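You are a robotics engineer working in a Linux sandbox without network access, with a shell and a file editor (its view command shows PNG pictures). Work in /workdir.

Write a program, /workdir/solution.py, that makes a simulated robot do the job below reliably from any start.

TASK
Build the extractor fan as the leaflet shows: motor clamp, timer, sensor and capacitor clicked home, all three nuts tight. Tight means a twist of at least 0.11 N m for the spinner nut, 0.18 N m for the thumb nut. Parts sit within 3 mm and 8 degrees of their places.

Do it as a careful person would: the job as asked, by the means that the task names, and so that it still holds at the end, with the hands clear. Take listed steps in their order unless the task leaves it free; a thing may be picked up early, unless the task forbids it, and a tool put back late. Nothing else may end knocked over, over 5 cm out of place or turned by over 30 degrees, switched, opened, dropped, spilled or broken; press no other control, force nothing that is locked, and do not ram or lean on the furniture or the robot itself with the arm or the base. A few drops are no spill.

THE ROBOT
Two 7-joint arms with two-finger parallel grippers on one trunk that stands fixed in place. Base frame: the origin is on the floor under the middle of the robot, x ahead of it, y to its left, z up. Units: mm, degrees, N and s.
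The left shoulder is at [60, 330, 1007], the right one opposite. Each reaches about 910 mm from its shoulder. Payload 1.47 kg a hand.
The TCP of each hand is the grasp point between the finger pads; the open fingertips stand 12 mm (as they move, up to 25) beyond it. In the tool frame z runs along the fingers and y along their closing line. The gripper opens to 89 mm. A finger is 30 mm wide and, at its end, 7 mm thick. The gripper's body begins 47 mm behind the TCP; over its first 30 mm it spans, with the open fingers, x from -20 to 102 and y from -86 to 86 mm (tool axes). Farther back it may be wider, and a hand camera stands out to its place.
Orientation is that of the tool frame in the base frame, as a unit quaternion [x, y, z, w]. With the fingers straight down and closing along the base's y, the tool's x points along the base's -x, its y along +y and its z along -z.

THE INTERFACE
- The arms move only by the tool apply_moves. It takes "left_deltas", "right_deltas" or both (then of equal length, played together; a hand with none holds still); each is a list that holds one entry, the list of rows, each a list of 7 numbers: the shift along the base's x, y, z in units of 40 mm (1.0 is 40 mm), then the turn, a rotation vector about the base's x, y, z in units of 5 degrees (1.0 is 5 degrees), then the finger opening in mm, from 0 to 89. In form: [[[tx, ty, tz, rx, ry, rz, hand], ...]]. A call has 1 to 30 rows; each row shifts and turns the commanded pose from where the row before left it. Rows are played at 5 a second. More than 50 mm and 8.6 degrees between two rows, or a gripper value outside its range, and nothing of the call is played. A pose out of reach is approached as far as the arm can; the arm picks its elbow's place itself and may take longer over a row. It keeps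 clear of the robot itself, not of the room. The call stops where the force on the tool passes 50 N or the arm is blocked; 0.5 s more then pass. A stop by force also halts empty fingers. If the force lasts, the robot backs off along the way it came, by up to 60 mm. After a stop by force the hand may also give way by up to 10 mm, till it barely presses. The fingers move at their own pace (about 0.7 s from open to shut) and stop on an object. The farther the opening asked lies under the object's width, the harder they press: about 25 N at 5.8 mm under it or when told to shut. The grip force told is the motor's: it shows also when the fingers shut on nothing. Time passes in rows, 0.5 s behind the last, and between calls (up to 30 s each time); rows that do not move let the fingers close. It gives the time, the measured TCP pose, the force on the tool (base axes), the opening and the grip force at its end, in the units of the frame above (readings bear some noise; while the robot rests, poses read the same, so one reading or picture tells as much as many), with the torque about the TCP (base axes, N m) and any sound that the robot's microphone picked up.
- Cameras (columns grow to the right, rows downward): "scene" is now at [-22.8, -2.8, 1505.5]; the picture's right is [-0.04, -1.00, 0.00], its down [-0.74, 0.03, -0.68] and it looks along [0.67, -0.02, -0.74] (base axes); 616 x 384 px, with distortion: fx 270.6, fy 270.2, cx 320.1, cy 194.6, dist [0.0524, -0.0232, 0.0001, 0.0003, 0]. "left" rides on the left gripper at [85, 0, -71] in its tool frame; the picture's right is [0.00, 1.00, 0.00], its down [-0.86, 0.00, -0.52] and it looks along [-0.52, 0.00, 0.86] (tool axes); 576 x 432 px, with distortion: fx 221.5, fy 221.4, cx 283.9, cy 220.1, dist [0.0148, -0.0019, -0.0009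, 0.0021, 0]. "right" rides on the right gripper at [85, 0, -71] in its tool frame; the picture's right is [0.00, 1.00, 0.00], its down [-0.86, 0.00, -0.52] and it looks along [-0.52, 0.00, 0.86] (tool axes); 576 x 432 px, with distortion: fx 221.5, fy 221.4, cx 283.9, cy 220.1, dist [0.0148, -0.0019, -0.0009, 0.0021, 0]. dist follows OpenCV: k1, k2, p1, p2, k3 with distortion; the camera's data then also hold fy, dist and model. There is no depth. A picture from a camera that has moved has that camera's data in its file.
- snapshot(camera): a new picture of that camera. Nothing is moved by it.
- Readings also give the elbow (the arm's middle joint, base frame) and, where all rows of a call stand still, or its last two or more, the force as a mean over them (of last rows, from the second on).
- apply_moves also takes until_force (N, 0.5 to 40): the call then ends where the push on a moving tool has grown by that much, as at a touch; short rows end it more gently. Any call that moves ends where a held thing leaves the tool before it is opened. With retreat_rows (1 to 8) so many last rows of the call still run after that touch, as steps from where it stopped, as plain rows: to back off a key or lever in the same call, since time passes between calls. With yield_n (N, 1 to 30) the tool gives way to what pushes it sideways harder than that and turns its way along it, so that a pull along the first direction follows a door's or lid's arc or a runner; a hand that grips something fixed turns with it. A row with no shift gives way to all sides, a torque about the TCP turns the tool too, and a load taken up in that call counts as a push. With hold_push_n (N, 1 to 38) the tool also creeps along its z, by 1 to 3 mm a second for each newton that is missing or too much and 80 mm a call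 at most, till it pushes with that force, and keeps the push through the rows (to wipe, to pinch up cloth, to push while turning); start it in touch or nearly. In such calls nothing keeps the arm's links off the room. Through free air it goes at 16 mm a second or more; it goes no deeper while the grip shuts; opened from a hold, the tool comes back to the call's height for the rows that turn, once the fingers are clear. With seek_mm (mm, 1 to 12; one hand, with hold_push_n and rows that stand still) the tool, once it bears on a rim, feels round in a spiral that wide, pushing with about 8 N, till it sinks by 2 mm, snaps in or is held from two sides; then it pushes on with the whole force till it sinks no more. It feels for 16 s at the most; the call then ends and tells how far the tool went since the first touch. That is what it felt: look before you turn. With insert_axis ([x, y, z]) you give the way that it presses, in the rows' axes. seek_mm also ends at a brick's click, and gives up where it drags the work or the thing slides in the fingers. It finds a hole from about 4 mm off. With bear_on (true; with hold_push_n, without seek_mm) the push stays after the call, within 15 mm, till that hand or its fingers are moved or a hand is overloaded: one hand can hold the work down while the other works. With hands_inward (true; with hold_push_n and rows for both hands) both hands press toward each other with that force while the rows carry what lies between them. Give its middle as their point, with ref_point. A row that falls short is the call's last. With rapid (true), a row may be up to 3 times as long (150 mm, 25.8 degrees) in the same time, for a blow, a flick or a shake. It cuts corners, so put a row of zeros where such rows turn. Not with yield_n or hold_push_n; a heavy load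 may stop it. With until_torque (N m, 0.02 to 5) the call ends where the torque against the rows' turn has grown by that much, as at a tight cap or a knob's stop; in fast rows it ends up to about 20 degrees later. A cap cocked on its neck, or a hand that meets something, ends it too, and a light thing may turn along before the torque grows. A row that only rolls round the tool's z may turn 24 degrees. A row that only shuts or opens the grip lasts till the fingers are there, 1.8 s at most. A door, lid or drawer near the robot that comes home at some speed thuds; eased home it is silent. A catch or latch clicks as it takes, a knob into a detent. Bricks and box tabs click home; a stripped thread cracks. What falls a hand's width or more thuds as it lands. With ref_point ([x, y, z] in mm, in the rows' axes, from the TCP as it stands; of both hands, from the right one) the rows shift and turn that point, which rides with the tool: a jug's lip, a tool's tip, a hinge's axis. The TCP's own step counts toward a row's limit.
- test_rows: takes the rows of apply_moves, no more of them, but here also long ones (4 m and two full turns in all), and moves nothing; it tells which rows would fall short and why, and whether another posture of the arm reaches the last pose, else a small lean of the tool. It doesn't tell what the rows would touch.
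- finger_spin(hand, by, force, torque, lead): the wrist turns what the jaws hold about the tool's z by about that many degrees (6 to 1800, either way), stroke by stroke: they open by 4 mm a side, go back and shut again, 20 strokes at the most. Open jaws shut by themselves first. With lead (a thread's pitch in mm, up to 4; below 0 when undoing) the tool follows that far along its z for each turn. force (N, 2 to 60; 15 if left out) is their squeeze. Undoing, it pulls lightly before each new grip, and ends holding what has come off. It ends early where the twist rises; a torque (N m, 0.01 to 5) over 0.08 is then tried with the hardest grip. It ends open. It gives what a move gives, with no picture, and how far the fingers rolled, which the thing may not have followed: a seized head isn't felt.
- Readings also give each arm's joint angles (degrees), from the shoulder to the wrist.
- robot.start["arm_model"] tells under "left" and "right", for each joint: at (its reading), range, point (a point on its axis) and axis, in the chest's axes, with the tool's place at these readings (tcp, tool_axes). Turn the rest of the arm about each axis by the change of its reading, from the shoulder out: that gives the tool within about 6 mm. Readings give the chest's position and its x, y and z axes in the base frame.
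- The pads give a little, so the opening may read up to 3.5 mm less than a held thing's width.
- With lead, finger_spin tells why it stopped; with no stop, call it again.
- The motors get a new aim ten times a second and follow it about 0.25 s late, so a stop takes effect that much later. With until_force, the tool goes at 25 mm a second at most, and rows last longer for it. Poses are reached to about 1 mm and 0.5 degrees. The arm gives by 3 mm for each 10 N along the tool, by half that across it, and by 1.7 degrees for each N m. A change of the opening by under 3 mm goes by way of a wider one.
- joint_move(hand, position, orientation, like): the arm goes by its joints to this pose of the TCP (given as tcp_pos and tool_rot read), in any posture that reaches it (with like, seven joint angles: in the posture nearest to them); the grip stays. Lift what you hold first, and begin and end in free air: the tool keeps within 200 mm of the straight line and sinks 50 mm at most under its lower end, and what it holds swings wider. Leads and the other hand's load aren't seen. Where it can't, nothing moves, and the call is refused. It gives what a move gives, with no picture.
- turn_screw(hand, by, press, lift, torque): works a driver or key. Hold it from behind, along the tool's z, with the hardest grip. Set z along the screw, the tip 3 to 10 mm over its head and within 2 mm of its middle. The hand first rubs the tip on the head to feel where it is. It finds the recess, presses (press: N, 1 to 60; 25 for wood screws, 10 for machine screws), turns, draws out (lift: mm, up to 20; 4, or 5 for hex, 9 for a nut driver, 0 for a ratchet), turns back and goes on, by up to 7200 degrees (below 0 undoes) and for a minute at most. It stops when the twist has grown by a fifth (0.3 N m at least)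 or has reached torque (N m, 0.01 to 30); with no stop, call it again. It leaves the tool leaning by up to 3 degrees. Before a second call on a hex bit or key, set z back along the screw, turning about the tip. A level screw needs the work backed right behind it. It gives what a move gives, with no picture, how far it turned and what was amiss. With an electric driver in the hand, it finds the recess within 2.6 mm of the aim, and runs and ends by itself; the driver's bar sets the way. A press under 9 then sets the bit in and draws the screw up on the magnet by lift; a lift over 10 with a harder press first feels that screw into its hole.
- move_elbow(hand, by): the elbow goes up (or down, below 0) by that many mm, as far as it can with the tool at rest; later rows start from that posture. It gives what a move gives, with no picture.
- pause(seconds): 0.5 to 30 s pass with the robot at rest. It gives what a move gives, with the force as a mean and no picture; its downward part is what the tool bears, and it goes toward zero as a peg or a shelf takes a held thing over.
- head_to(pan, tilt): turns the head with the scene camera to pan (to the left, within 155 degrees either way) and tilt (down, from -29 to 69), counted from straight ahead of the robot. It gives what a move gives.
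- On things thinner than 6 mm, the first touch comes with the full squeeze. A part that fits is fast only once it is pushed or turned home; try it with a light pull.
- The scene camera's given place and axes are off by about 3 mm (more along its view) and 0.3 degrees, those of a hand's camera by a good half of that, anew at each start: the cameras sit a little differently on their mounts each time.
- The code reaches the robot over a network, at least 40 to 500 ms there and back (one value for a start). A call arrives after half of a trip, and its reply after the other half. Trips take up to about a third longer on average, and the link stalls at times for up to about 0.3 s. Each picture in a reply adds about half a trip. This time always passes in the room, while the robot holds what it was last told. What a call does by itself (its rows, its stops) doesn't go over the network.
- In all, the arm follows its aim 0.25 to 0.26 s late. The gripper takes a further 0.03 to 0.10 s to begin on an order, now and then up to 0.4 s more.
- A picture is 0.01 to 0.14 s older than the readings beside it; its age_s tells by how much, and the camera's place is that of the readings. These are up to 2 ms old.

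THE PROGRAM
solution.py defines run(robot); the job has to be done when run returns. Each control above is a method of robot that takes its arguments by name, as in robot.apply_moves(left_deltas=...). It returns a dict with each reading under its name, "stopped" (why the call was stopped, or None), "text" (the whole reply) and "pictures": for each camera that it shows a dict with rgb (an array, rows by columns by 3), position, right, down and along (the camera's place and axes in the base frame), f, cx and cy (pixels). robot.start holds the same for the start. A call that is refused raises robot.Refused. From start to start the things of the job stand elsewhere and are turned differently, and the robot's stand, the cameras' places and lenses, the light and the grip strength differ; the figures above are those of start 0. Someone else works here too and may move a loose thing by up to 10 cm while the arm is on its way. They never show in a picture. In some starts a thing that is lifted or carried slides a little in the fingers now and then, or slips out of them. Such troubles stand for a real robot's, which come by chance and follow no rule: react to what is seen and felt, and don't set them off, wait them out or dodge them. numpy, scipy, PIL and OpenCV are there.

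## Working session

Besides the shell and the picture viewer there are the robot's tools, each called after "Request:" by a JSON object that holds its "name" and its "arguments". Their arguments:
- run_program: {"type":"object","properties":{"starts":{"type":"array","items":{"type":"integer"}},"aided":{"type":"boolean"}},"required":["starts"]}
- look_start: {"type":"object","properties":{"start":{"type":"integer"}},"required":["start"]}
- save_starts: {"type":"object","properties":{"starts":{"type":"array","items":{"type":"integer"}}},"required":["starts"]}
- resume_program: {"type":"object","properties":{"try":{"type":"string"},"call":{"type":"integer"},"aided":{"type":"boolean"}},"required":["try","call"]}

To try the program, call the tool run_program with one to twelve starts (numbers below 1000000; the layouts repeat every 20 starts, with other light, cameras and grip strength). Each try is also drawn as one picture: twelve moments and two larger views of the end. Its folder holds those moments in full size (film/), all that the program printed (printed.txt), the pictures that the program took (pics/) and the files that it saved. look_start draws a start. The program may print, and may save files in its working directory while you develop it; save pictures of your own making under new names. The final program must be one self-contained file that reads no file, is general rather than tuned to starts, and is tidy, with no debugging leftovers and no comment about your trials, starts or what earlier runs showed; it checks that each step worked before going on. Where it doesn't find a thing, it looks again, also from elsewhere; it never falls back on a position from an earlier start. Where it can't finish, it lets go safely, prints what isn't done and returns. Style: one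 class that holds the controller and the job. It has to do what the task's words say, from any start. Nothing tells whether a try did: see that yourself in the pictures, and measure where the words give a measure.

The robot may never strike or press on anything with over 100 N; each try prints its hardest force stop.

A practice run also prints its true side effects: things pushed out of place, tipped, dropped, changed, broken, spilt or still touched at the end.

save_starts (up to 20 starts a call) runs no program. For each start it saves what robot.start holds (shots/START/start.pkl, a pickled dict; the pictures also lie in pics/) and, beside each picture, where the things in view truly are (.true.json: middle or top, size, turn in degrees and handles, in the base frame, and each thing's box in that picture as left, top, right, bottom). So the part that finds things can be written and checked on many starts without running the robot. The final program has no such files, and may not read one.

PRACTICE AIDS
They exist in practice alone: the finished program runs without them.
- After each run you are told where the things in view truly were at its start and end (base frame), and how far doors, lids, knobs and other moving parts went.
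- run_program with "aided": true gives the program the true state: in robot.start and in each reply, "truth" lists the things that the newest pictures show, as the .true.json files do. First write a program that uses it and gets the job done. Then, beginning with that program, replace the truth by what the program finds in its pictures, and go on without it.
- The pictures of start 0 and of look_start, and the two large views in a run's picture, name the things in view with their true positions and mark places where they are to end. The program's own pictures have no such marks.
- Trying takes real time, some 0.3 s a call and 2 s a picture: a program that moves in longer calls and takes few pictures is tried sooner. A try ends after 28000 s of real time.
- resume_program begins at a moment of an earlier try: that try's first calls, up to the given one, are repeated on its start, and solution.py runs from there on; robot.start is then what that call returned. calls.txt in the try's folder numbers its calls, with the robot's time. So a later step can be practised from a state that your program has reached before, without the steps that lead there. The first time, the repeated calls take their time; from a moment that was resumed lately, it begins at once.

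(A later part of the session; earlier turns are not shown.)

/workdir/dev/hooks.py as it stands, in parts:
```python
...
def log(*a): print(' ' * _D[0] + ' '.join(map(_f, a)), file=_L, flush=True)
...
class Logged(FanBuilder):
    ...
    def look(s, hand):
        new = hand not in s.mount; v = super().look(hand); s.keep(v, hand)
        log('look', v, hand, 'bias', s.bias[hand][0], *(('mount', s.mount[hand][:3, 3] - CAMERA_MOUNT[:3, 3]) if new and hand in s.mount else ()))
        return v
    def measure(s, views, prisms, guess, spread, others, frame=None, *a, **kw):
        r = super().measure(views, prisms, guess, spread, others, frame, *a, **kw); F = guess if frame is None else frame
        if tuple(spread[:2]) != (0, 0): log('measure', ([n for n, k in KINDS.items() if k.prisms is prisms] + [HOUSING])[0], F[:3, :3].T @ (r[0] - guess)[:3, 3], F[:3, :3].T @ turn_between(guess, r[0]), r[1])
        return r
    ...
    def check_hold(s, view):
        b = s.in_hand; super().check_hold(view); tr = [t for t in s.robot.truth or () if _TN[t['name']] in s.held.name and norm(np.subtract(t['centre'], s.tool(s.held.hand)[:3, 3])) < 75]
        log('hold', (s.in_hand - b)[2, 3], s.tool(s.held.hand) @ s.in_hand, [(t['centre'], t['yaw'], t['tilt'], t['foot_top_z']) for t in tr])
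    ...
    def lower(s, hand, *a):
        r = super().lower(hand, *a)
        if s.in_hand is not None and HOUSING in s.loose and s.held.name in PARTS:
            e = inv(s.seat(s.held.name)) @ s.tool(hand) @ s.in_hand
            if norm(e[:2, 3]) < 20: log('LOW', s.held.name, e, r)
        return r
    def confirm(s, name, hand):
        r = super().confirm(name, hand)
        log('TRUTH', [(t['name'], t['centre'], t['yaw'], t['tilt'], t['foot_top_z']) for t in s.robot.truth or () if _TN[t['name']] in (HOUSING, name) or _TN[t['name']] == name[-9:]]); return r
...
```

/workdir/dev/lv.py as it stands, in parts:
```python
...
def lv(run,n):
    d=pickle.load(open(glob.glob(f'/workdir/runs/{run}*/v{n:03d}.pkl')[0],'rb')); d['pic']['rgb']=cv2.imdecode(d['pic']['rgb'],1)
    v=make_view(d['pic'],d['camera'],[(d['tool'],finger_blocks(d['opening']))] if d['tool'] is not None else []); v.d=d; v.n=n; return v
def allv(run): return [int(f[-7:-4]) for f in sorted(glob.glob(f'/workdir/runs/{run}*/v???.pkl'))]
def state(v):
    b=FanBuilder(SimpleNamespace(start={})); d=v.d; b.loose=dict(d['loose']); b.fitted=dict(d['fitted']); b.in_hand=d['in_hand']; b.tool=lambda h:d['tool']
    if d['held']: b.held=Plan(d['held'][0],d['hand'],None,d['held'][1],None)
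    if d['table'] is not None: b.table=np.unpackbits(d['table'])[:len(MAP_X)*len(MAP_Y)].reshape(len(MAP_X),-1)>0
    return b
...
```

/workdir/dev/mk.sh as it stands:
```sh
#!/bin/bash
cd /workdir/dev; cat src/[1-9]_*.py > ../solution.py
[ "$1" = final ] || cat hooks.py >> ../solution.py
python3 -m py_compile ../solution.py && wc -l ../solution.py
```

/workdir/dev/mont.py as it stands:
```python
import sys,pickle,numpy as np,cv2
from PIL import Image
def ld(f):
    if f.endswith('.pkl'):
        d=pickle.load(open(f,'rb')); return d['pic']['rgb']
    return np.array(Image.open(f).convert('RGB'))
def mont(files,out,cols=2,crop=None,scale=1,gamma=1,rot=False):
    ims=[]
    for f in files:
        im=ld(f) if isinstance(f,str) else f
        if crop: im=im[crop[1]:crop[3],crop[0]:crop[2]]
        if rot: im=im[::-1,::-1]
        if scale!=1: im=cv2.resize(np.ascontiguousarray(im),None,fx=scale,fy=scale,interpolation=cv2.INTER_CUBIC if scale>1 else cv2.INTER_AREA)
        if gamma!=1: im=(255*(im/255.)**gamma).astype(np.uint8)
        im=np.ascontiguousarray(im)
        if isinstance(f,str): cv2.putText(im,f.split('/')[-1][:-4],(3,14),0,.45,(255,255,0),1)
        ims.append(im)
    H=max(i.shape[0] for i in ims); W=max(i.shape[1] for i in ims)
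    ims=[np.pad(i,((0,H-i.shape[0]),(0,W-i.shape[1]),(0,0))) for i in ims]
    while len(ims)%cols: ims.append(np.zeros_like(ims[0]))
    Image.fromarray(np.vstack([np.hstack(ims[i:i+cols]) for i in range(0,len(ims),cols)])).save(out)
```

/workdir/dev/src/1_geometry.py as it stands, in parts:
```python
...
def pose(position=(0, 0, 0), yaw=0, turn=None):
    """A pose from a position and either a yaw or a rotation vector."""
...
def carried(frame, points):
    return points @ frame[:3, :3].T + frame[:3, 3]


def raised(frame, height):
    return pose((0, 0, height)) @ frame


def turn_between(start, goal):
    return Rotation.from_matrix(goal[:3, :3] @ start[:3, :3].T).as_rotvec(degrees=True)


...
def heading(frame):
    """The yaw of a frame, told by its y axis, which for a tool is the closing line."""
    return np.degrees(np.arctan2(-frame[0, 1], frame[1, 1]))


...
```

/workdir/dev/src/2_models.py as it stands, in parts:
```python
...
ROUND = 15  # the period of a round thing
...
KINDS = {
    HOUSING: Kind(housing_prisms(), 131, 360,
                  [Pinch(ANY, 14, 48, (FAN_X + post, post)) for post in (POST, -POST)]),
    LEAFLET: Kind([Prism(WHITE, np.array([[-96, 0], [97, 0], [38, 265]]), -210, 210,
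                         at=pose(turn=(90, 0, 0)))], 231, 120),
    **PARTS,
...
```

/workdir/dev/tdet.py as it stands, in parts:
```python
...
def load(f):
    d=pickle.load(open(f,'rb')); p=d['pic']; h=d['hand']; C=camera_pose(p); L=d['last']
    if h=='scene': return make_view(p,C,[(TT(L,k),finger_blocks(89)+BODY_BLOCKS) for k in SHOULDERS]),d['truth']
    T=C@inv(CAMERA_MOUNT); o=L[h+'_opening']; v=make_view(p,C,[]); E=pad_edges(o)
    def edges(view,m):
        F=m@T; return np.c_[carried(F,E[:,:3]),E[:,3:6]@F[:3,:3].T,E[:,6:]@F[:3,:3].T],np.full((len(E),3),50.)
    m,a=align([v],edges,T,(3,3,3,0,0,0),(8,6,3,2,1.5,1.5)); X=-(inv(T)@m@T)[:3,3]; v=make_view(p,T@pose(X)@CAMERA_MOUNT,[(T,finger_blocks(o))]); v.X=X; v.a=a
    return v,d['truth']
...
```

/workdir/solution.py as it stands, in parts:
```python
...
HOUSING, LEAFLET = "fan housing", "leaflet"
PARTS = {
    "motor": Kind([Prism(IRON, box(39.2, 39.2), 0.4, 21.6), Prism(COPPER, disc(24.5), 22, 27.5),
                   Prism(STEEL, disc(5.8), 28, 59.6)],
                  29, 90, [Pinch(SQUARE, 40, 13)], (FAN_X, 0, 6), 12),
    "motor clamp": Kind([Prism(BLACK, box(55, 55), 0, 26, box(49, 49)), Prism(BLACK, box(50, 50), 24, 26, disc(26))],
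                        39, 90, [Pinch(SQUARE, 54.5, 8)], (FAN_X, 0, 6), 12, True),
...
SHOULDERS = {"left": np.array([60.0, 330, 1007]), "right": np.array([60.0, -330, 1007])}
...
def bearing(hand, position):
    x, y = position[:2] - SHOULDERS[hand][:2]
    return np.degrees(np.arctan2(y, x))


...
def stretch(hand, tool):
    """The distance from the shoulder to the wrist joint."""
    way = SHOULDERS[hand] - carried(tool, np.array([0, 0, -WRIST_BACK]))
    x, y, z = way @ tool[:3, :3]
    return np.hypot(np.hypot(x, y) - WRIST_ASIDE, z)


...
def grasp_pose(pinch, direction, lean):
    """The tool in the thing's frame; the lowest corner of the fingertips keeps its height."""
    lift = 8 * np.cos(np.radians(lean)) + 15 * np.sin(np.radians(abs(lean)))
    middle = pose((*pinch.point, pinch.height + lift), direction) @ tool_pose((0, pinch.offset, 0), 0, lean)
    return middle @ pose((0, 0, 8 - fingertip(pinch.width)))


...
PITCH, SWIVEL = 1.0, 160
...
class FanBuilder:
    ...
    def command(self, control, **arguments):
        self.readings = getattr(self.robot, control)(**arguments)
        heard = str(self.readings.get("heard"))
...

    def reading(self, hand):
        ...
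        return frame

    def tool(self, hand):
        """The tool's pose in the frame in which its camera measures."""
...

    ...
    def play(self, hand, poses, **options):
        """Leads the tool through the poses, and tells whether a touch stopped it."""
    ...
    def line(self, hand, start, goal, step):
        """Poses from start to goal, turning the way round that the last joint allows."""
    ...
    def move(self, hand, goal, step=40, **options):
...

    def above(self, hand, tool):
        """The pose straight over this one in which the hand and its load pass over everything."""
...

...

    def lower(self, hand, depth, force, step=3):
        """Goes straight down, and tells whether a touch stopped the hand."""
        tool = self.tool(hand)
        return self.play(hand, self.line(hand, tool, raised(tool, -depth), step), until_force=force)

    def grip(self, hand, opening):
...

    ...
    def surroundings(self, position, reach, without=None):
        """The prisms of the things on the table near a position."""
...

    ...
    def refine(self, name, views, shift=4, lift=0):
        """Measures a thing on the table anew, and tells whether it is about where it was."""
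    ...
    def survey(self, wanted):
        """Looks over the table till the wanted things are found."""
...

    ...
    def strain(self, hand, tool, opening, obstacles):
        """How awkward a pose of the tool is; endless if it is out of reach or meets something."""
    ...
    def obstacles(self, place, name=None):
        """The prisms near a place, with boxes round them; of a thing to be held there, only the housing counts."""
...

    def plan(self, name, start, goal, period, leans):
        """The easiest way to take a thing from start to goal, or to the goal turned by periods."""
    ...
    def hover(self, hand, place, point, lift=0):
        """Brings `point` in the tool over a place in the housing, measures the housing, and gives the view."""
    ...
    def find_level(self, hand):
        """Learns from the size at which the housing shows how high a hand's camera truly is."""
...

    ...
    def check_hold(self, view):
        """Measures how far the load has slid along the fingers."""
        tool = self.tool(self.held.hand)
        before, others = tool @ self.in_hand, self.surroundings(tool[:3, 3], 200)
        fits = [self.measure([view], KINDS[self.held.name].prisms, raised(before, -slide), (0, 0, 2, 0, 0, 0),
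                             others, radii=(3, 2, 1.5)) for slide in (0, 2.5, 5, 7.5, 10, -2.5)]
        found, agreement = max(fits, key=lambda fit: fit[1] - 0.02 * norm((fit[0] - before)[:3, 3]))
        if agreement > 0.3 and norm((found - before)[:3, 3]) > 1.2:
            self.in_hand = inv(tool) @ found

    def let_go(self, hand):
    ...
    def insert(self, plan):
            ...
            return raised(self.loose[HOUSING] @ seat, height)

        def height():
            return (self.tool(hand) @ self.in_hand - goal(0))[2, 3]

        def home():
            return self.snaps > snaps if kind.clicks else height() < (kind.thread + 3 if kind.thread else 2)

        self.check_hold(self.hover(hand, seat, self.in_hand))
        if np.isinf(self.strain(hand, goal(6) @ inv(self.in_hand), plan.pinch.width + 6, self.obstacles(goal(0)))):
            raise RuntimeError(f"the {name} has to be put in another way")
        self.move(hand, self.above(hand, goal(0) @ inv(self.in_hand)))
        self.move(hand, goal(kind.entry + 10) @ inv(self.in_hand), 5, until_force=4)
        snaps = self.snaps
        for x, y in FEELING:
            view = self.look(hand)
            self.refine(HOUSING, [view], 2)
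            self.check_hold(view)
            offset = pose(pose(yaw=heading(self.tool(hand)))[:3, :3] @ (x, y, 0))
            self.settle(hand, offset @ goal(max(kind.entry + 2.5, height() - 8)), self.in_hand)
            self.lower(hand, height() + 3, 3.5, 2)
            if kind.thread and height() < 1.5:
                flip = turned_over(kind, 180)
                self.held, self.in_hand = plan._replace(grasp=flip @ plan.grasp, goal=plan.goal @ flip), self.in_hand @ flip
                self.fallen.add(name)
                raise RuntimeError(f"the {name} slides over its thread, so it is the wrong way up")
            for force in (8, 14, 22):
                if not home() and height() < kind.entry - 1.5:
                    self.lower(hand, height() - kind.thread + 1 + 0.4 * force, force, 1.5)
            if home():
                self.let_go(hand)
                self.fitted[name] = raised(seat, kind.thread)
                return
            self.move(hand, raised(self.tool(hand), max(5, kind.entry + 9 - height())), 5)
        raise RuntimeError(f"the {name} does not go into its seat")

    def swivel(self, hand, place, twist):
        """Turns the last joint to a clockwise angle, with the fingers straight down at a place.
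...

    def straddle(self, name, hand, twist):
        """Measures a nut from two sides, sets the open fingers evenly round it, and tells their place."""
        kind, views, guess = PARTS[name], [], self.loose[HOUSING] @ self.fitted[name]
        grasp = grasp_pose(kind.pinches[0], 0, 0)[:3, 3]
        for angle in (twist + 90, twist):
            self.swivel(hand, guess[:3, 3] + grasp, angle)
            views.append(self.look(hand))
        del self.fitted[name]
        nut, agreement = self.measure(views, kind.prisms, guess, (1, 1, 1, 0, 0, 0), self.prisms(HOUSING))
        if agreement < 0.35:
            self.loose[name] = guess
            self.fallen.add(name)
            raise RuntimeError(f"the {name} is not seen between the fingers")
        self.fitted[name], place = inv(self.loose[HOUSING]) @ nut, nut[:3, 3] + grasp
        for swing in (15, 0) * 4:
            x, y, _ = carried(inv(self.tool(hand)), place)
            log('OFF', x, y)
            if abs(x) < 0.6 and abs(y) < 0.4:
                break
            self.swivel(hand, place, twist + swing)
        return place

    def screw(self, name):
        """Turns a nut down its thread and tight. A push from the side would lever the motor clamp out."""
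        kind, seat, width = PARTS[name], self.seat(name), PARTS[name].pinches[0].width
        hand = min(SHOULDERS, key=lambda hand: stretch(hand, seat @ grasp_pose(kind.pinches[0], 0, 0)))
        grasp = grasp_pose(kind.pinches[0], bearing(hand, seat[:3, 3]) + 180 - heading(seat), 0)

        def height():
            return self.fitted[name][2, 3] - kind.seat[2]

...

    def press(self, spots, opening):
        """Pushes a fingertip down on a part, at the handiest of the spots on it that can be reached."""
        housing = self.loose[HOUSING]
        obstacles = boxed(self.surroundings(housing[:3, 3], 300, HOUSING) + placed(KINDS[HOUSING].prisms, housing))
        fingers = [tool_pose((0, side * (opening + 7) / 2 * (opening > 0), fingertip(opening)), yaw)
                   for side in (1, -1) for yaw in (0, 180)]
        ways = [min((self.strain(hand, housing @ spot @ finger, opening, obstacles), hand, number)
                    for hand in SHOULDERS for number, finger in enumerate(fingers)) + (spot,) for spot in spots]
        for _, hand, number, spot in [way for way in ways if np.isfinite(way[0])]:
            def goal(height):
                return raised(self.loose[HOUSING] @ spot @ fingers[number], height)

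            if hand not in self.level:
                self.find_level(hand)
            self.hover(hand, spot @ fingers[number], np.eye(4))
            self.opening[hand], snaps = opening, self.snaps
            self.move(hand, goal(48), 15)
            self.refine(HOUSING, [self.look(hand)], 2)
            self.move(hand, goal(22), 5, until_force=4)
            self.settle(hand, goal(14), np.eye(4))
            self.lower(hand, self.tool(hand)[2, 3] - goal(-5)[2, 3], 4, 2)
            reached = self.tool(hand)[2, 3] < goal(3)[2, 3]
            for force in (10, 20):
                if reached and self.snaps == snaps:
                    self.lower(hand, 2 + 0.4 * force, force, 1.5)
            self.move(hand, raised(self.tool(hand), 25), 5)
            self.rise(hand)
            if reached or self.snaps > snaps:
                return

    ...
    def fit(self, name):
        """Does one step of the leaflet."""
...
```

```bash
cd /workdir/dev; cp -r src src_bak4; cat > t12.py <<'EOF'
from lv import *
import sys
np.set_printoptions(precision=1,suppress=True,linewidth=200)
for run in sys.argv[1:]:
    for n in allv(run):
        d=pickle.load(open(glob.glob(f'/workdir/runs/{run}*/v{n:03d}.pkl')[0],'rb'))
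        if d['held'] and ('insert' in d['stack'] or 'set_down' in d['stack']):
            v=lv(run,n); b=state(v); name=b.held.name; tool=v.d['tool']; before=tool@b.in_hand; others=b.surroundings(tool[:3,3],200)
            kind=KINDS[name]
            fits=[b.measure([v],kind.prisms,raised(before,-s),(0,0,2,0,0,0),others,radii=(3,2,1.5)) for s in (0,2.5,5,7.5,10,-2.5)]
            f0,a0=max(fits,key=lambda fit: fit[1]-0.02*norm((fit[0]-before)[:3,3]))
            frame=pose(carried(tool,np.array([0,0,10.])),heading(tool))
            f,a=b.measure([v],kind.prisms,before,(1.5,.15,2,1,4,2*(kind.period!=ROUND)),others,frame,radii=(6,4,3,2,1.5))
            t=frame[:3,:3].T@turn_between(before,f)
            if a>a0+0.15 and norm(t)>1.5: print(run[-3:],n,name,'hover' in d['stack'],frame[:3,:3].T@(f-before)[:3,3],t,'slide %.1f %.2f full %.2f'%((f0-before)[2,3],a0,a))
EOF
nproc; (for s in 110 111 112 113 114 115 116 117 118 119; do echo 030_start$s; done; for s in 100 101 102 103 104 105 106 107 108 109; do echo 022_start$s; done) | OMP_NUM_THREADS=1 xargs -P 4 -n1 python3 t12.py 2>&1 | sort | head -70
```

```text
2
100 204 duct ring True [0.  1.8 1.4] [ 1.6 -0.1 -0. ] slide 2.5 0.67 full 0.91
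100 207 duct ring False [-0.2  2.1 -1. ] [1.9 0.1 0. ] slide 0.3 0.65 full 0.88
101 60 motor clamp True [ 0.8 -0.2 -0.4] [-0.5 -2.3 -0.1] slide 0.1 0.56 full 0.72
102 277 first thumb nut True [-1.1 -0.  -2.5] [-0.   3.5  0. ] slide -3.2 0.77 full 0.95
102 72 motor clamp True [ 0.8 -0.2 -0.4] [-0.5 -2.3 -0.3] slide 0.1 0.60 full 0.75
103 116 timer False [-0.9  0.  -0.7] [ 0.   2.1 -0.2] slide -0.1 0.74 full 1.00
103 214 spinner nut True [ 1.8 -0.   0.2] [-0.  -1.6 -0. ] slide 1.8 0.76 full 0.97
103 248 duct ring True [-5.  -0.7 -0.2] [-0.8  4.2 -0. ] slide 1.9 0.46 full 0.87
103 251 duct ring False [-5.1 -0.4 -2. ] [-0.6  4.2 -0. ] slide -0.1 0.46 full 0.89
103 258 duct ring False [-7.2 -3.   0.9] [-2.9  5.8  0. ] slide 4.2 0.36 full 0.87
103 264 duct ring False [-7.2 -0.8 -5.4] [-1.  6. -0.] slide -2.5 0.32 full 0.89
103 272 duct ring False [-6.9 -1.  -2.5] [-1.1  5.8 -0. ] slide -0.1 0.34 full 0.90
103 277 duct ring False [-7.  -0.6 -2.8] [-0.8  5.9  0. ] slide -0.4 0.28 full 0.91
103 284 duct ring False [-7.7 -2.1 -1.2] [-2.2  6.2 -0. ] slide 2.1 0.39 full 0.88
103 289 duct ring False [-7.7 -0.5 -4.9] [-0.7  6.5  0. ] slide -2.0 0.27 full 0.90
103 299 duct ring False [-7.  -0.9 -4.3] [-1.1  5.8  0. ] slide -1.7 0.35 full 0.90
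103 310 duct ring False [-6.6 -0.9 -3.5] [-0.8  5.6 -0. ] slide -0.5 0.26 full 0.84
103 378 first thumb nut True [-0.1  0.   0. ] [ 0.  3. -0.] slide 0.4 0.67 full 0.89
103 381 first thumb nut False [-0.1  0.  -0. ] [ 0.1  3.1 -0. ] slide 0.2 0.71 full 0.89
103 414 second thumb nut True [-0.3 -0.   0.2] [-0.1  3.5  0. ] slide 0.3 0.69 full 0.93
103 417 second thumb nut False [-0.2 -0.   0. ] [-0.1  3.7 -0. ] slide 0.6 0.60 full 0.93
104 311 first thumb nut False [ 0.5 -0.  -0.6] [-0.1  3.2  0. ] slide 1.3 0.61 full 0.82
105 285 second thumb nut True [-0.3 -0.  -0.1] [-0.   3.4 -0. ] slide -0.0 0.71 full 0.89
105 288 second thumb nut False [-0.4 -0.  -0. ] [-0.   3.7 -0. ] slide 0.0 0.69 full 0.89
105 53 motor clamp True [ 1.1 -0.  -1.3] [-0.  -2.7 -0.6] slide -0.0 0.68 full 0.83
106 132 capacitor True [ 0.3  0.1 -0.8] [ 0.2  1.7 -0. ] slide -0.0 0.75 full 0.94
107 181 spinner nut True [ 1.   0.  -1.2] [ 0.   1.6 -0. ] slide -0.3 0.61 full 0.97
107 272 first thumb nut False [ 0.1  0.  -0.1] [ 0.1  2.3 -0. ] slide 0.5 0.67 full 0.88
108 130 capacitor True [ 0.6  0.  -1.4] [ 0.   1.5 -0. ] slide -0.1 0.76 full 1.00
108 245 first thumb nut True [ 0.2  0.  -0.3] [0.  3.7 0. ] slide 0.9 0.67 full 0.85
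108 248 first thumb nut False [ 0.1  0.  -0.3] [0.1 3.5 0. ] slide 0.8 0.67 full 0.87
108 281 second thumb nut True [ 0.2 -0.  -0.2] [-0.1  3.1  0. ] slide 0.9 0.64 full 0.88
108 284 second thumb nut False [ 0.2 -0.  -0.1] [-0.1  3.1  0. ] slide 0.7 0.64 full 0.88
110 153 capacitor True [ 0.5  0.1 -1. ] [0.1 1.7 0. ] slide 0.0 0.83 full 1.00
110 156 capacitor False [ 0.5  0.  -1. ] [ 0.   1.8 -0. ] slide -0.0 0.72 full 0.89
110 160 capacitor False [ 0.5  0.1 -0.9] [ 0.1  1.7 -0. ] slide 0.1 0.79 full 0.98
110 309 duct ring False [1.3 2.3 2.5] [ 2.2 -0.6 -0. ] slide 0.8 0.38 full 0.85
110 462 second thumb nut True [ 0.1  0.  -0. ] [0.1 2.9 0. ] slide 0.6 0.61 full 0.86
110 81 motor clamp True [ 0.5  0.1 -0.2] [ 0.3 -2.6  0.4] slide 0.3 0.59 full 0.77
111 115 capacitor False [ 0.4 -0.1 -0.7] [-0.2  1.6  0. ] slide 0.2 0.73 full 0.91
111 248 duct ring True [0.2 1.7 1.6] [ 1.6 -0.1 -0. ] slide 2.6 0.61 full 0.90
111 251 duct ring False [ 0.   1.7 -0.9] [ 1.7 -0.   0. ] slide 0.1 0.63 full 0.89
111 303 first thumb nut True [ 0.1  0.  -0.1] [ 0.  3. -0.] slide 0.8 0.60 full 0.84
111 306 first thumb nut False [ 0.1  0.  -0. ] [ 0.  3. -0.] slide 0.8 0.56 full 0.82
112 295 first thumb nut True [-0.1 -0.   0.1] [-0.1  3.  -0. ] slide 0.3 0.69 full 0.84
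112 298 first thumb nut False [-0.1 -0.   0.1] [-0.1  3.   0. ] slide 0.6 0.64 full 0.84
113 160 spinner nut True [ 1.6 -0.  -1.2] [-0.  2. -0.] slide 1.5 0.55 full 1.00
113 163 spinner nut False [ 0.8 -0.  -2.1] [-0.   2.8  0. ] slide -0.0 0.53 full 1.00
113 324 first thumb nut True [ 0.3 -0.  -0.2] [-0.1  3.7 -0. ] slide 1.0 0.66 full 0.94
113 327 first thumb nut False [ 0.3 -0.  -0.2] [-0.1  3.9  0. ] slide 1.0 0.66 full 0.89
115 278 grille False [ 0.2 -0.  -3.8] [-0.1 -0.4 -2.4] slide -1.6 0.33 full 0.79
115 285 grille False [ 0.3 -0.  -2.3] [-0.2 -0.6 -2.4] slide 0.1 0.33 full 0.80
115 290 grille False [ 0.3 -0.  -2.3] [-0.2 -0.6 -2.4] slide 0.1 0.33 full 0.79
115 294 grille False [ 0.2 -0.  -2.3] [-0.1 -0.5 -2.4] slide 0.1 0.32 full 0.79
115 301 grille False [ 0.3 -0.  -2.3] [-0.1 -0.6 -2.4] slide -0.1 0.32 full 0.80
115 306 grille False [ 0.2 -0.  -2.3] [-0.1 -0.4 -2.4] slide 0.1 0.33 full 0.79
115 311 grille False [ 0.3 -0.  -2.3] [-0.1 -0.5 -2.4] slide 0.2 0.33 full 0.79
115 315 grille False [ 0.2 -0.  -2.3] [-0.1 -0.4 -2.4] slide -0.2 0.32 full 0.79
115 323 grille False [ 0.3  0.  -2.4] [-0.2 -0.7 -2.4] slide -0.1 0.34 full 0.82
115 357 first thumb nut True [ 0.6 -0.1 -0.6] [-0.2  2.4 -0. ] slide 1.3 0.67 full 0.85
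115 360 first thumb nut False [ 0.5 -0.1 -1.8] [-0.2  2.6  0. ] slide 0.0 0.65 full 0.83
115 48 motor clamp True [ 0.4 -0.1 -0.1] [-0.3 -2.4  0.9] slide 0.2 0.50 full 0.82
115 494 second thumb nut True [-0.3  0.   0.2] [0.1 3.2 0. ] slide 0.3 0.69 full 0.96
115 497 second thumb nut False [-0.3  0.   0.2] [0.1 3.2 0. ] slide 0.3 0.69 full 0.87
115 51 motor clamp False [ 0.8 -0.  -0.7] [-0.2 -2.   1. ] slide 0.0 0.63 full 0.80
116 295 first thumb nut False [-0.  -0.  -0.2] [-0.   2.8 -0. ] slide 0.2 0.65 full 0.83
116 417 second thumb nut False [0.1 0.  0.1] [0.1 2.8 0. ] slide 0.8 0.65 full 0.80
117 43 motor clamp True [ 0.4 -0.2 -3.9] [-0.6 -2.1 -0.2] slide -3.7 0.61 full 0.82
117 491 first thumb nut True [ 0.3 -0.  -0.3] [-0.   3.6 -0. ] slide 1.0 0.67 full 0.89
117 494 first thumb nut False [ 0.2  0.  -0.2] [ 0.1  3.4 -0. ] slide 1.0 0.70 full 0.89
```

```bash
cd /workdir/dev; ls -d src_bak4; (for s in 117 118 119; do echo 030_start$s; done) | OMP_NUM_THREADS=1 xargs -P 2 -n1 python3 t12.py 2>&1 | sort | head -50
```

```text
src_bak4
117 43 motor clamp True [ 0.4 -0.2 -3.9] [-0.6 -2.1 -0.2] slide -3.7 0.61 full 0.82
117 491 first thumb nut True [ 0.3 -0.  -0.3] [-0.   3.6 -0. ] slide 1.0 0.67 full 0.89
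117 494 first thumb nut False [ 0.2  0.  -0.2] [ 0.1  3.4 -0. ] slide 1.0 0.70 full 0.89
117 591 second thumb nut False [ 0.3  0.1 -0.2] [ 0.1  2.6 -0. ] slide 0.7 0.62 full 0.87
117 595 second thumb nut False [ 0.4  0.  -0.2] [0.1 2.6 0. ] slide 1.0 0.61 full 0.87
118 166 spinner nut True [ 1.1  0.  -1.6] [ 0.1 -2.1  0. ] slide -0.4 0.68 full 0.94
118 169 spinner nut False [ 1.1  0.  -1.7] [ 0.  -2.3  0. ] slide -0.3 0.75 full 1.00
119 100 motor clamp False [ 2.6 -0.  -0.3] [-0.2 -8.5 -0.2] slide 0.5 0.33 full 0.70
119 110 motor clamp False [ 3.5 -0.  -1. ] [  0.  -12.    0.1] slide 2.5 0.33 full 0.64
119 128 motor clamp False [ 3.6 -0.1 -3.6] [ -0.3 -12.9  -0.1] slide 0.0 0.36 full 0.86
119 78 motor clamp False [3.4 0.  2.8] [ -0.  -11.9  -0. ] slide -2.4 0.34 full 0.75
119 84 motor clamp False [ 3.9 -0.1 -1.3] [ -0.2 -12.5  -0.1] slide 0.5 0.33 full 0.78
119 89 motor clamp False [ 2.1 -0.   0.1] [-0.2 -7.6 -0.1] slide 0.2 0.32 full 0.65
119 96 motor clamp False [ 3.8 -0.1 -1.2] [ -0.  -12.6   0. ] slide 0.3 0.35 full 0.75
```

```bash
cd /workdir/dev; grep -A75 -m1 '>insert Plan(motor clamp' ../runs/030_start119/log.txt | cut -c1-200
```

```text
 >insert Plan(motor clamp right w54.5 g<0.0 0.0 29.9 y-90.0 t180.0> -> <652.6 -77.1 746.0 y-70.5 t0.0>)
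   .66 apply t142 r n6 p[547.3, 23.5, 890.0] F[0.2, 0.2, -0.3] M-0.05 o55.1 
   .67 apply t145 r n13 p[651.3, -74.9, 887.9] F[-0.9, -0.1, -0.4] M0.02 o55.1 q[11, 40, 18, 75, -12, 67, 10] 
   look v68 right bias [0.53, 0.76, 0.84]
   measure fan housing [-0.1, -0.06, 0.0] [0.0, 0.0, -0.04] 0.81
   hold 0.00 <650.6 -74.4 857.8 y-70.2 t0.3> []
  .69 apply t148 r n2 p[653.2, -77.2, 889.9] F[-0.4, 0.3, -0.7] M0.03 o55.1 
  .70 apply t152 r n20 p[652.7, -78.6, 799.5] F[-0.4, 0.0, 0.4] M-0.01 o55.1 q[10, 46, 18, 81, -15, 56, 12] 
  look v71 right bias [0.68, 0.76, 1.06]
  measure fan housing [-0.0, 0.3, 0.0] [0.0, 0.0, 0.01] 0.61
   hold 0.00 <652.4 -78.1 769.6 y-70.7 t0.2> []
   .72 apply t155 r n2 p[653.6, -77.3, 795.2] F[-0.3, 0.4, 0.5] M-0.03 o55.1 
  settled [-0.31, 0.03, -3.71] [0.16, -0.23, -0.11]
  .73 apply t157 r n12 p[654.4, -76.5, 785.8] F[-0.2, 0.7, 0.6] M0.04 o55.1 q[11, 48, 17, 79, -16, 56, 12] {'stopped': "TOUCH 8"}
  LOW motor clamp <-0.3 1.3 9.9 y0.1 t0.3> True
  .74 apply t159 r n10 p[654.9, -77.0, 785.7] F[-0.6, 0.2, 1.2] M-0.01 o55.1 q[11, 48, 17, 79, -16, 55, 12] {'stopped': "TOUCH 6"}
  LOW motor clamp <0.3 1.6 9.8 y0.1 t0.3> True
  .75 apply t161 r n11 p[655.5, -76.9, 785.2] F[-0.5, -0.5, 0.6] M-0.01 o55.1 q[11, 48, 17, 78, -15, 56, 12] {'stopped': "TOUCH 8"}
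  LOW motor clamp <0.4 2.1 9.3 y0.1 t0.5> True
  .76 apply t165 r n13 p[657.2, -75.9, 778.3] F[-3.2, -2.0, 16.2] M0.01 o54.6 q[11, 49, 17, 78, -16, 55, 12] 
  LOW motor clamp <0.0 4.2 2.4 y-0.0 t0.2> False
  .77 apply t166 r n5 p[654.6, -77.2, 784.7] F[0.4, -0.1, -0.1] M0.01 o54.6 
  look v78 right bias [0.59, 0.89, 0.66]
  measure fan housing [-0.08, -0.87, 0.0] [0.0, 0.0, 0.2] 0.67
   hold -3.82 <653.9 -76.8 758.2 y-70.3 t0.4> []
   .79 apply t169 r n2 p[652.1, -78.4, 789.9] F[0.0, 0.2, -0.9] M-0.02 o54.6 
   .80 apply t170 r n2 p[652.4, -77.0, 788.5] F[0.2, -0.3, 0.4] M0.02 o54.6 
   .81 apply t171 r n2 p[652.5, -78.1, 788.8] F[-0.5, 0.3, 0.7] M0.01 o54.6 
  settled [-0.28, 0.31, -1.82] [-0.14, 0.18, 0.01]
  .82 apply t172 r n10 p[652.6, -78.2, 787.3] F[-0.1, -0.4, 0.6] M0.02 o54.6 q[10, 47, 17, 81, -15, 54, 12] {'stopped': "TOUCH 4"}
  LOW motor clamp <0.5 0.3 14.8 y0.1 t0.3> True
  .83 apply t174 r n3 p[651.8, -79.3, 793.7] F[0.6, -0.7, -0.4] M-0.02 o54.6 
  look v84 right bias [0.71, 0.78, 0.93]
  measure fan housing [0.39, -1.18, 0.0] [0.0, 0.0, 0.09] 0.70
   hold 0.00 <651.5 -78.7 767.5 y-70.3 t0.3> []
   .85 apply t176 r n2 p[649.9, -78.0, 790.9] F[-0.1, 0.6, -0.3] M0.0 o54.6 
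   .86 apply t177 r n2 p[650.2, -78.3, 790.0] F[-0.4, 0.1, 0.5] M-0.02 o54.6 
  settled [-0.11, -0.46, -3.29] [0.1, -0.13, 0.1]
  .87 apply t178 r n11 p[650.0, -78.2, 788.5] F[0.8, 0.0, -0.6] M0.01 o54.6 q[11, 46, 17, 81, -15, 55, 12] {'stopped': "TOUCH 3"}
  LOW motor clamp <-0.5 -1.0 16.3 y-0.1 t0.1> True
  .88 apply t180 r n3 p[649.7, -78.3, 793.1] F[-0.3, 0.4, -0.6] M0.04 o54.6 
  look v89 right bias [0.52, 0.72, 0.81]
  measure fan housing [-0.01, -0.3, 0.0] [0.0, 0.0, -0.01] 0.64
   hold 0.00 <649.1 -77.9 766.8 y-70.3 t0.2> []
   .90 apply t182 r n2 p[652.8, -77.8, 790.8] F[-0.3, 0.5, -0.6] M-0.04 o54.6 
  settled [-0.53, -0.18, -3.97] [0.11, -0.14, 0.09]
  .91 apply t185 r n11 p[652.8, -77.6, 778.3] F[-0.2, 0.4, 1.2] M-0.01 o54.6 q[11, 48, 17, 81, -15, 54, 12] {'stopped': "TOUCH 9"}
  LOW motor clamp <-0.1 2.0 6.0 y0.0 t0.3> True
  .92 apply t186 r n7 p[653.5, -77.0, 778.3] F[-0.8, 0.9, 0.6] M0.0 o54.6 {'stopped': "TOUCH 5"}
  LOW motor clamp <-0.4 2.8 6.0 y0.0 t0.3> True
  .93 apply t189 r n9 p[653.3, -77.5, 778.2] F[-0.9, 1.3, 1.0] M-0.02 o54.6 q[11, 48, 17, 81, -15, 53, 12] {'stopped': "TOUCH 8"}
  LOW motor clamp <-0.0 2.7 5.9 y0.0 t0.5> True
  .94 apply t191 r n11 p[653.8, -77.0, 778.4] F[-0.2, 0.2, 1.3] M-0.02 o54.6 q[11, 48, 16, 80, -15, 54, 12] {'stopped': "TOUCH 11"}
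  LOW motor clamp <-0.4 3.1 6.1 y0.0 t0.1> True
  .95 apply t193 r n4 p[652.8, -77.0, 792.5] F[0.4, 0.4, -1.0] M-0.03 o54.6 
  look v96 right bias [0.85, 0.76, 0.84]
  measure fan housing [-0.07, 0.33, 0.0] [0.0, 0.0, 0.02] 0.76
   hold 0.00 <652.6 -76.6 766.2 y-70.3 t0.0> []
   .97 apply t196 r n2 p[651.3, -79.6, 790.6] F[-1.1, 0.2, 0.2] M0.01 o54.6 
  settled [0.12, 0.17, -3.8] [0.01, 0.02, 0.04]
  .98 apply t197 r n11 p[651.9, -79.6, 788.1] F[1.0, 0.4, 0.6] M0.0 o54.6 q[11, 46, 17, 81, -15, 54, 11] {'stopped': "TOUCH 5"}
  LOW motor clamp <1.5 0.4 15.8 y-0.0 t0.1> True
  .99 apply t198 r n3 p[650.9, -80.2, 793.1] F[1.0, 0.3, -0.2] M0.04 o54.6 
  look v100 right bias [0.64, 0.72, 0.66]
  measure fan housing [0.27, -0.25, 0.0] [0.0, 0.0, -0.01] 0.70
   hold 0.00 <650.4 -79.8 766.6 y-70.3 t0.0> []
   .101 apply t201 r n2 p[651.9, -78.0, 790.9] F[-0.4, -0.1, -0.3] M-0.03 o54.6 
   .102 apply t202 r n2 p[651.1, -76.6, 788.4] F[0.3, -0.7, 0.0] M0.0 o54.6 
   .103 apply t203 r n2 p[650.1, -77.7, 788.7] F[-0.1, -0.5, -0.8] M0.01 o54.6 
   .104 apply t204 r n2 p[651.4, -77.6, 788.2] F[0.2, 0.5, 2.0] M0.04 o54.6 
  settled [-0.78, 0.15, -1.22] [0.02, 0.12, 0.03]
  .105 apply t206 r n10 p[652.2, -77.0, 778.6] F[3.4, 0.8, -1.0] M0.04 o54.6 q[11, 47, 16, 82, -15, 53, 12] {'stopped': "TOUCH 7"}
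  LOW motor clamp <-1.1 1.8 6.1 y0.1 t0.5> True
  .106 apply t208 r n7 p[652.0, -77.2, 778.3] F[3.2, 0.3, 2.1] M0.03 o54.6 {'stopped': "TOUCH 6"}
  LOW motor clamp <-1.0 1.6 5.8 y0.2 t0.5> True
  .107 apply t210 r n9 p[651.6, -77.3, 778.4] F[2.7, 0.3, 0.5] M0.05 o54.6 q[11, 47, 16, 82, -15, 53, 11] {'stopped': "TOUCH 8"}
```

```bash
cd /workdir/dev; python3 - <<'EOF'
p='src/4_builder.py'; s=open(p).read()
def rep(a,b):
    global s
    assert s.count(a)==1,(s.count(a),a)
    s=s.replace(a,b)
rep('''    def lower(self, hand, depth, force, step=3):
        """Goes straight down, and tells whether a touch stopped the hand."""
        tool = self.tool(hand)
        return self.play(hand, self.line(hand, tool, raised(tool, -depth), step), until_force=force)
''','''    def lower(self, hand, depth, force, step=3, aside=(0, 0)):
        """Goes straight down, at first also a little aside, and tells whether a touch stopped the hand."""
        tool = pose((*aside, 0)) @ self.tool(hand)
        return self.play(hand, self.line(hand, tool, raised(tool, -depth), step), until_force=force)
''')
rep('''        """Measures how far the load has slid along the fingers."""
        tool = self.tool(self.held.hand)
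        before, others = tool @ self.in_hand, self.surroundings(tool[:3, 3], 200)
        fits = [self.measure([view], KINDS[self.held.name].prisms, raised(before, -slide), (0, 0, 2, 0, 0, 0),
                             others, radii=(3, 2, 1.5)) for slide in (0, 2.5, 5, 7.5, 10, -2.5)]
        found, agreement = max(fits, key=lambda fit: fit[1] - 0.02 * norm((fit[0] - before)[:3, 3]))
        if agreement > 0.3 and norm((found - before)[:3, 3]) > 1.2:
            self.in_hand = inv(tool) @ found
''','''        """Measures how far the load has slid along the fingers, or has turned in them."""
        tool, kind = self.tool(self.held.hand), KINDS[self.held.name]
        before, others = tool @ self.in_hand, self.surroundings(tool[:3, 3], 200)
        fits = [self.measure([view], kind.prisms, raised(before, -slide), (0, 0, 2, 0, 0, 0), others, radii=(3, 2, 1.5))
                for slide in (0, 2.5, 5, 7.5, 10, -2.5)]
        found, agreement = max(fits, key=lambda fit: fit[1] - 0.02 * norm((fit[0] - before)[:3, 3]))
        if agreement > 0.3 and norm((found - before)[:3, 3]) > 1.2:
            self.in_hand = inv(tool) @ found
        if agreement < 0.5:
            pads = pose(carried(tool, np.array([0, 0, 10])), heading(tool))
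            found, better = self.measure([view], kind.prisms, before, (1.5, 0.15, 2, 1, 4, 2 * (kind.period != ROUND)),
                                         others, pads, (6, 4, 3, 2, 1.5))
            if better > agreement + 0.3:
                self.in_hand = inv(tool) @ found
''')
rep('''        self.check_hold(self.hover(hand, seat, self.in_hand))
        if np.isinf(self.strain(hand, goal(6) @ inv(self.in_hand), plan.pinch.width + 6, self.obstacles(goal(0)))):
            raise RuntimeError(f"the {name} has to be put in another way")
        self.move(hand, self.above(hand, goal(0) @ inv(self.in_hand)))
''','''        def check(view):
            self.check_hold(view)
            if np.isinf(self.strain(hand, goal(6) @ inv(self.in_hand), plan.pinch.width + 6, self.obstacles(goal(0)))):
                raise RuntimeError(f"the {name} has to be put in another way")

        check(self.hover(hand, seat, self.in_hand))
        self.move(hand, self.above(hand, goal(0) @ inv(self.in_hand)))
''')
rep('''            self.refine(HOUSING, [view], 2)
            self.check_hold(view)
''','''            self.refine(HOUSING, [view], 2)
            check(view)
''')
rep('''                    self.lower(hand, height() - kind.thread + 1 + 0.4 * force, force, 1.5)
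''','''                    aside = (offset @ goal(0) - self.tool(hand) @ self.in_hand)[:2, 3]
                    self.lower(hand, height() - kind.thread + 1 + 0.4 * force, force, 1.5, aside)
''')
rep('''            log('OFF', x, y)
''','')
a=s.index('    def screw(self, name):'); b=s.index('    def press(self, spots, opening):')
s=s[:a]+'''    def thread_left(self, name):
        return self.fitted[name][2, 3] - PARTS[name].seat[2]

    def note_turn(self, name, angle):
        self.fitted[name] = raised(self.fitted[name], -min(max(self.thread_left(name), 0), PITCH * angle / 360))

    def run_down(self, name, hand):
        """Turns a smooth nut down by the last joint alone, in a light grip that slips once it is home."""
        width = PARTS[name].pinches[0].width
        for _ in range(9):
            place = self.straddle(name, hand, -SWIVEL)
            if self.thread_left(name) < 0.25:
                return
            try:
                self.grip(hand, width - 2.5)
                self.swivel(hand, place - (0, 0, PITCH * SWIVEL / 180), SWIVEL)
            finally:
                self.grip(hand, width + 14)
            self.note_turn(name, 2 * SWIVEL)

    def screw(self, name):
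        """Turns a nut down its thread till it is tight."""
        kind, seat, width = PARTS[name], self.seat(name), PARTS[name].pinches[0].width
        hand = min(SHOULDERS, key=lambda hand: stretch(hand, seat @ grasp_pose(kind.pinches[0], 0, 0)))
        grasp = grasp_pose(kind.pinches[0], bearing(hand, seat[:3, 3]) + 180 - heading(seat), 0)

        def goal(extra):
            return raised(self.seat(name), self.thread_left(name) + extra) @ grasp

        if hand not in self.level:
            self.find_level(hand)
        self.hover(hand, pose(kind.seat), inv(grasp))
        self.opening[hand] = round(width + 14)
        self.move(hand, goal(22), 15)
        self.refine(HOUSING, [self.look(hand)], 2)
        if self.move(hand, goal(0), 5, until_force=5):
            raise RuntimeError(f"the fingers met something over the {name}")
        if name == "spinner nut":  # a push from the side on the shaft would lever the motor clamp out
            self.run_down(name, hand)
        self.straddle(name, hand, 0)
        for _ in range(6):
            self.command("finger_spin", hand=hand, by=1000, force=15, torque=kind.torque, lead=PITCH)
            tight = "torque asked for" in str(self.readings["stopped"])
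            self.note_turn(name, self.readings.get("fingers rolled", 0))
            self.grip(hand, width + 14)
            self.straddle(name, hand, 0)
            if tight and self.thread_left(name) < kind.thread / 3:
                return
            if tight:
                self.command("finger_spin", hand=hand, by=-300, force=40, lead=-PITCH)
                self.grip(hand, width + 14)
                raise RuntimeError(f"the {name} jammed on its thread")
        raise RuntimeError(f"the {name} did not come tight")

'''+s[b:]
open(p,'w').write(s)
h=open('hooks.py').read()
if 'def straddle' not in h:
    h=h.replace('''    def confirm(s, name, hand):''','''    def straddle(s, name, hand, twist):
        r = super().straddle(name, hand, twist); log('NUT', s.thread_left(name), r, carried(inv(s.tool(hand)), r)[:2]); return r
    def confirm(s, name, hand):''')
    open('hooks.py','w').write(h)
EOF
cat > exp6.py <<'EOF'


def _undo(s, name):
    hand = min(s.away)
    s.grip(hand, 0); s.grip(hand, 0); m = []
    for i in range(14):
        s.command("apply_moves", **{hand + "_deltas": [[[0, 0, 0, 0, 0, 0.12, 0]] + [[0, 0, 0, 0, 0, 0, 0]] * 3]}); m.append((s.readings[hand + '_moment'][2], round(heading(s.reading(hand)), 1)))
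    print(name, m, s.readings.get('heard')); s.grip(hand, 40)
def _build(s):
    for n in list(PARTS)[:10]:
        s.fitted[n] = pose(PARTS[n].seat) @ pose((0, 0, PARTS[n].thread * ('thumb' in n)), 0); s.done.append(n)
    s.opening['right'] = 40
    s.move('right', raised(s.tool('right'), 60))
    s.survey([LEAFLET, HOUSING])
    s.screw('first thumb nut'); _undo(s, 'thumb')
    print('pops', s.pops)
Logged.build = _build
EOF
./mk.sh; cat exp6.py >> ../solution.py; grep -B8 -m1 '>screw first' ../runs/022_start100/log.txt | cut -c1-200; sed -n 275,284p ../runs/022_start100/calls.txt | cut -c1-160
```

```text
1744 ../solution.py
  .277 apply t695 r n2 p[727.3, -163.0, 855.6] F[-0.4, 0.1, -0.3] M-0.04 o36.0 
 >confirm first thumb nut right
   .278 apply t697 r n3 p[727.3, -162.1, 885.8] F[-0.6, -0.2, -0.9] M-0.03 o36.0 
   .279 apply t698 r n2 p[727.1, -163.1, 885.8] F[0.2, -0.8, 0.4] M0.01 o88.4 
   look v280 right bias [0.83, -0.73, 0.69]
   measure fan housing [-0.06, -0.3, 0.0] [0.0, 0.0, -0.13] 0.85
  measure first thumb nut [0.04, -0.72, -0.03] [0.0, 0.0, 0.0] 0.88
  TRUTH []
 >screw first thumb nut
275 691.8 s apply_moves
276 693.8 s apply_moves
277 695.2 s apply_moves
278 696.6 s apply_moves
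279 698.2 s apply_moves
280 698.5 s snapshot
281 700.8 s apply_moves
282 701.0 s snapshot
283 703.2 s apply_moves
284 703.5 s snapshot
```

Request:
{"name": "resume_program", "arguments": {"try": "022_start100", "call": 280}}

```text
start 100: the program ran to its end; ended at 621 s after 22 calls; force stops 0; side effects: none; picture: runs/031_start100/film.png
truly, at the start (base frame, mm): fan housing middle [685.0, -146.0, 787.0], turned -92.0 degrees; fan motor middle [564.0, 22.0, 770.0], turned 174.0 degrees; impeller middle [749.0, 49.0, 751.0], turned 121.0 degrees; duct ring middle [731.0, 285.0, 775.0], turned -156.0 degrees; fan grille middle [811.0, -381.0, 751.0], turned 92.0 degrees; motor clamp middle [602.0, 184.0, 753.0], turned 175.0 degrees; timer module middle [644.0, -434.0, 758.0], turned 10.0 degrees; humidity sensor middle [539.0, -197.0, 758.0], turned 43.0 degrees; capacitor middle [779.0, -529.0, 760.0], turned 155.0 degrees; spinner nut middle [730.0, 139.0, 748.0], turned 78.0 degrees; thumb nut middle [594.0, -308.0, 748.0], turned -153.0 degrees; thumb nut middle [694.0, -335.0, 748.0], turned 65.0 degrees
truly, at the end (base frame, mm): fan housing middle [680.0, -145.0, 787.0], turned -91.0 degrees; impeller middle [681.0, -111.0, 785.0], turned 91.0 degrees; duct ring middle [681.0, -110.0, 781.0], turned -158.0 degrees; fan grille middle [811.0, -381.0, 751.0], turned 92.0 degrees; motor clamp middle [681.0, -111.0, 759.0], turned 90.0 degrees; timer module middle [726.0, -219.0, 764.0], turned -91.0 degrees; humidity sensor middle [634.0, -218.0, 765.0], turned 90.0 degrees; capacitor middle [784.0, -527.0, 760.0], turned 154.0 degrees; spinner nut middle [681.0, -111.0, 810.0], turned 60.0 degrees; thumb nut middle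 [594.0, -308.0, 748.0], turned -153.0 degrees; thumb nut middle [694.0, -335.0, 748.0], turned 65.0 degrees; fan leaflet middle [1013.0, -185.0, 873.0], turned -88.0 degrees
(name, hand, 0)
    ~~~~~~~~~~~~~^^^^^^^^^^^^^^^
  File "solution.py", line 1705, in straddle
    r = super().straddle(name, hand, twist); log('NUT', s.thread_left(name), r, carried(inv(s.tool(hand)), r)[:2]); return r
  File "solution.py", line 1447, in straddle
    raise RuntimeError(f"the {name} is not seen between the fingers")
RuntimeError: the first thumb nut is not seen between the fingers
```

```bash
cd /workdir/dev; cat > exp6.py <<'EOF'


def _undo(s, name):
    hand = min(s.away)
    s.grip(hand, 0); s.grip(hand, 0); m = []
    for i in range(12):
        s.command("apply_moves", **{hand + "_deltas": [[[0, 0, 0, 0, 0, 0.14, 0]] + [[0, 0, 0, 0, 0, 0, 0]] * 3]}); m.append((s.readings[hand + '_moment'][2], round(float(heading(s.reading(hand))), 1)))
    log('UNDO', name, str(m), s.readings.get('heard')); s.grip(hand, 40)
_screw = Logged.screw
def _screw2(s, name):
    _screw(s, name)
    _undo(s, name)
    _screw(s, name)
Logged.screw = _screw2
EOF
./mk.sh; cat exp6.py >> ../solution.py
```

```text
1744 ../solution.py
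```

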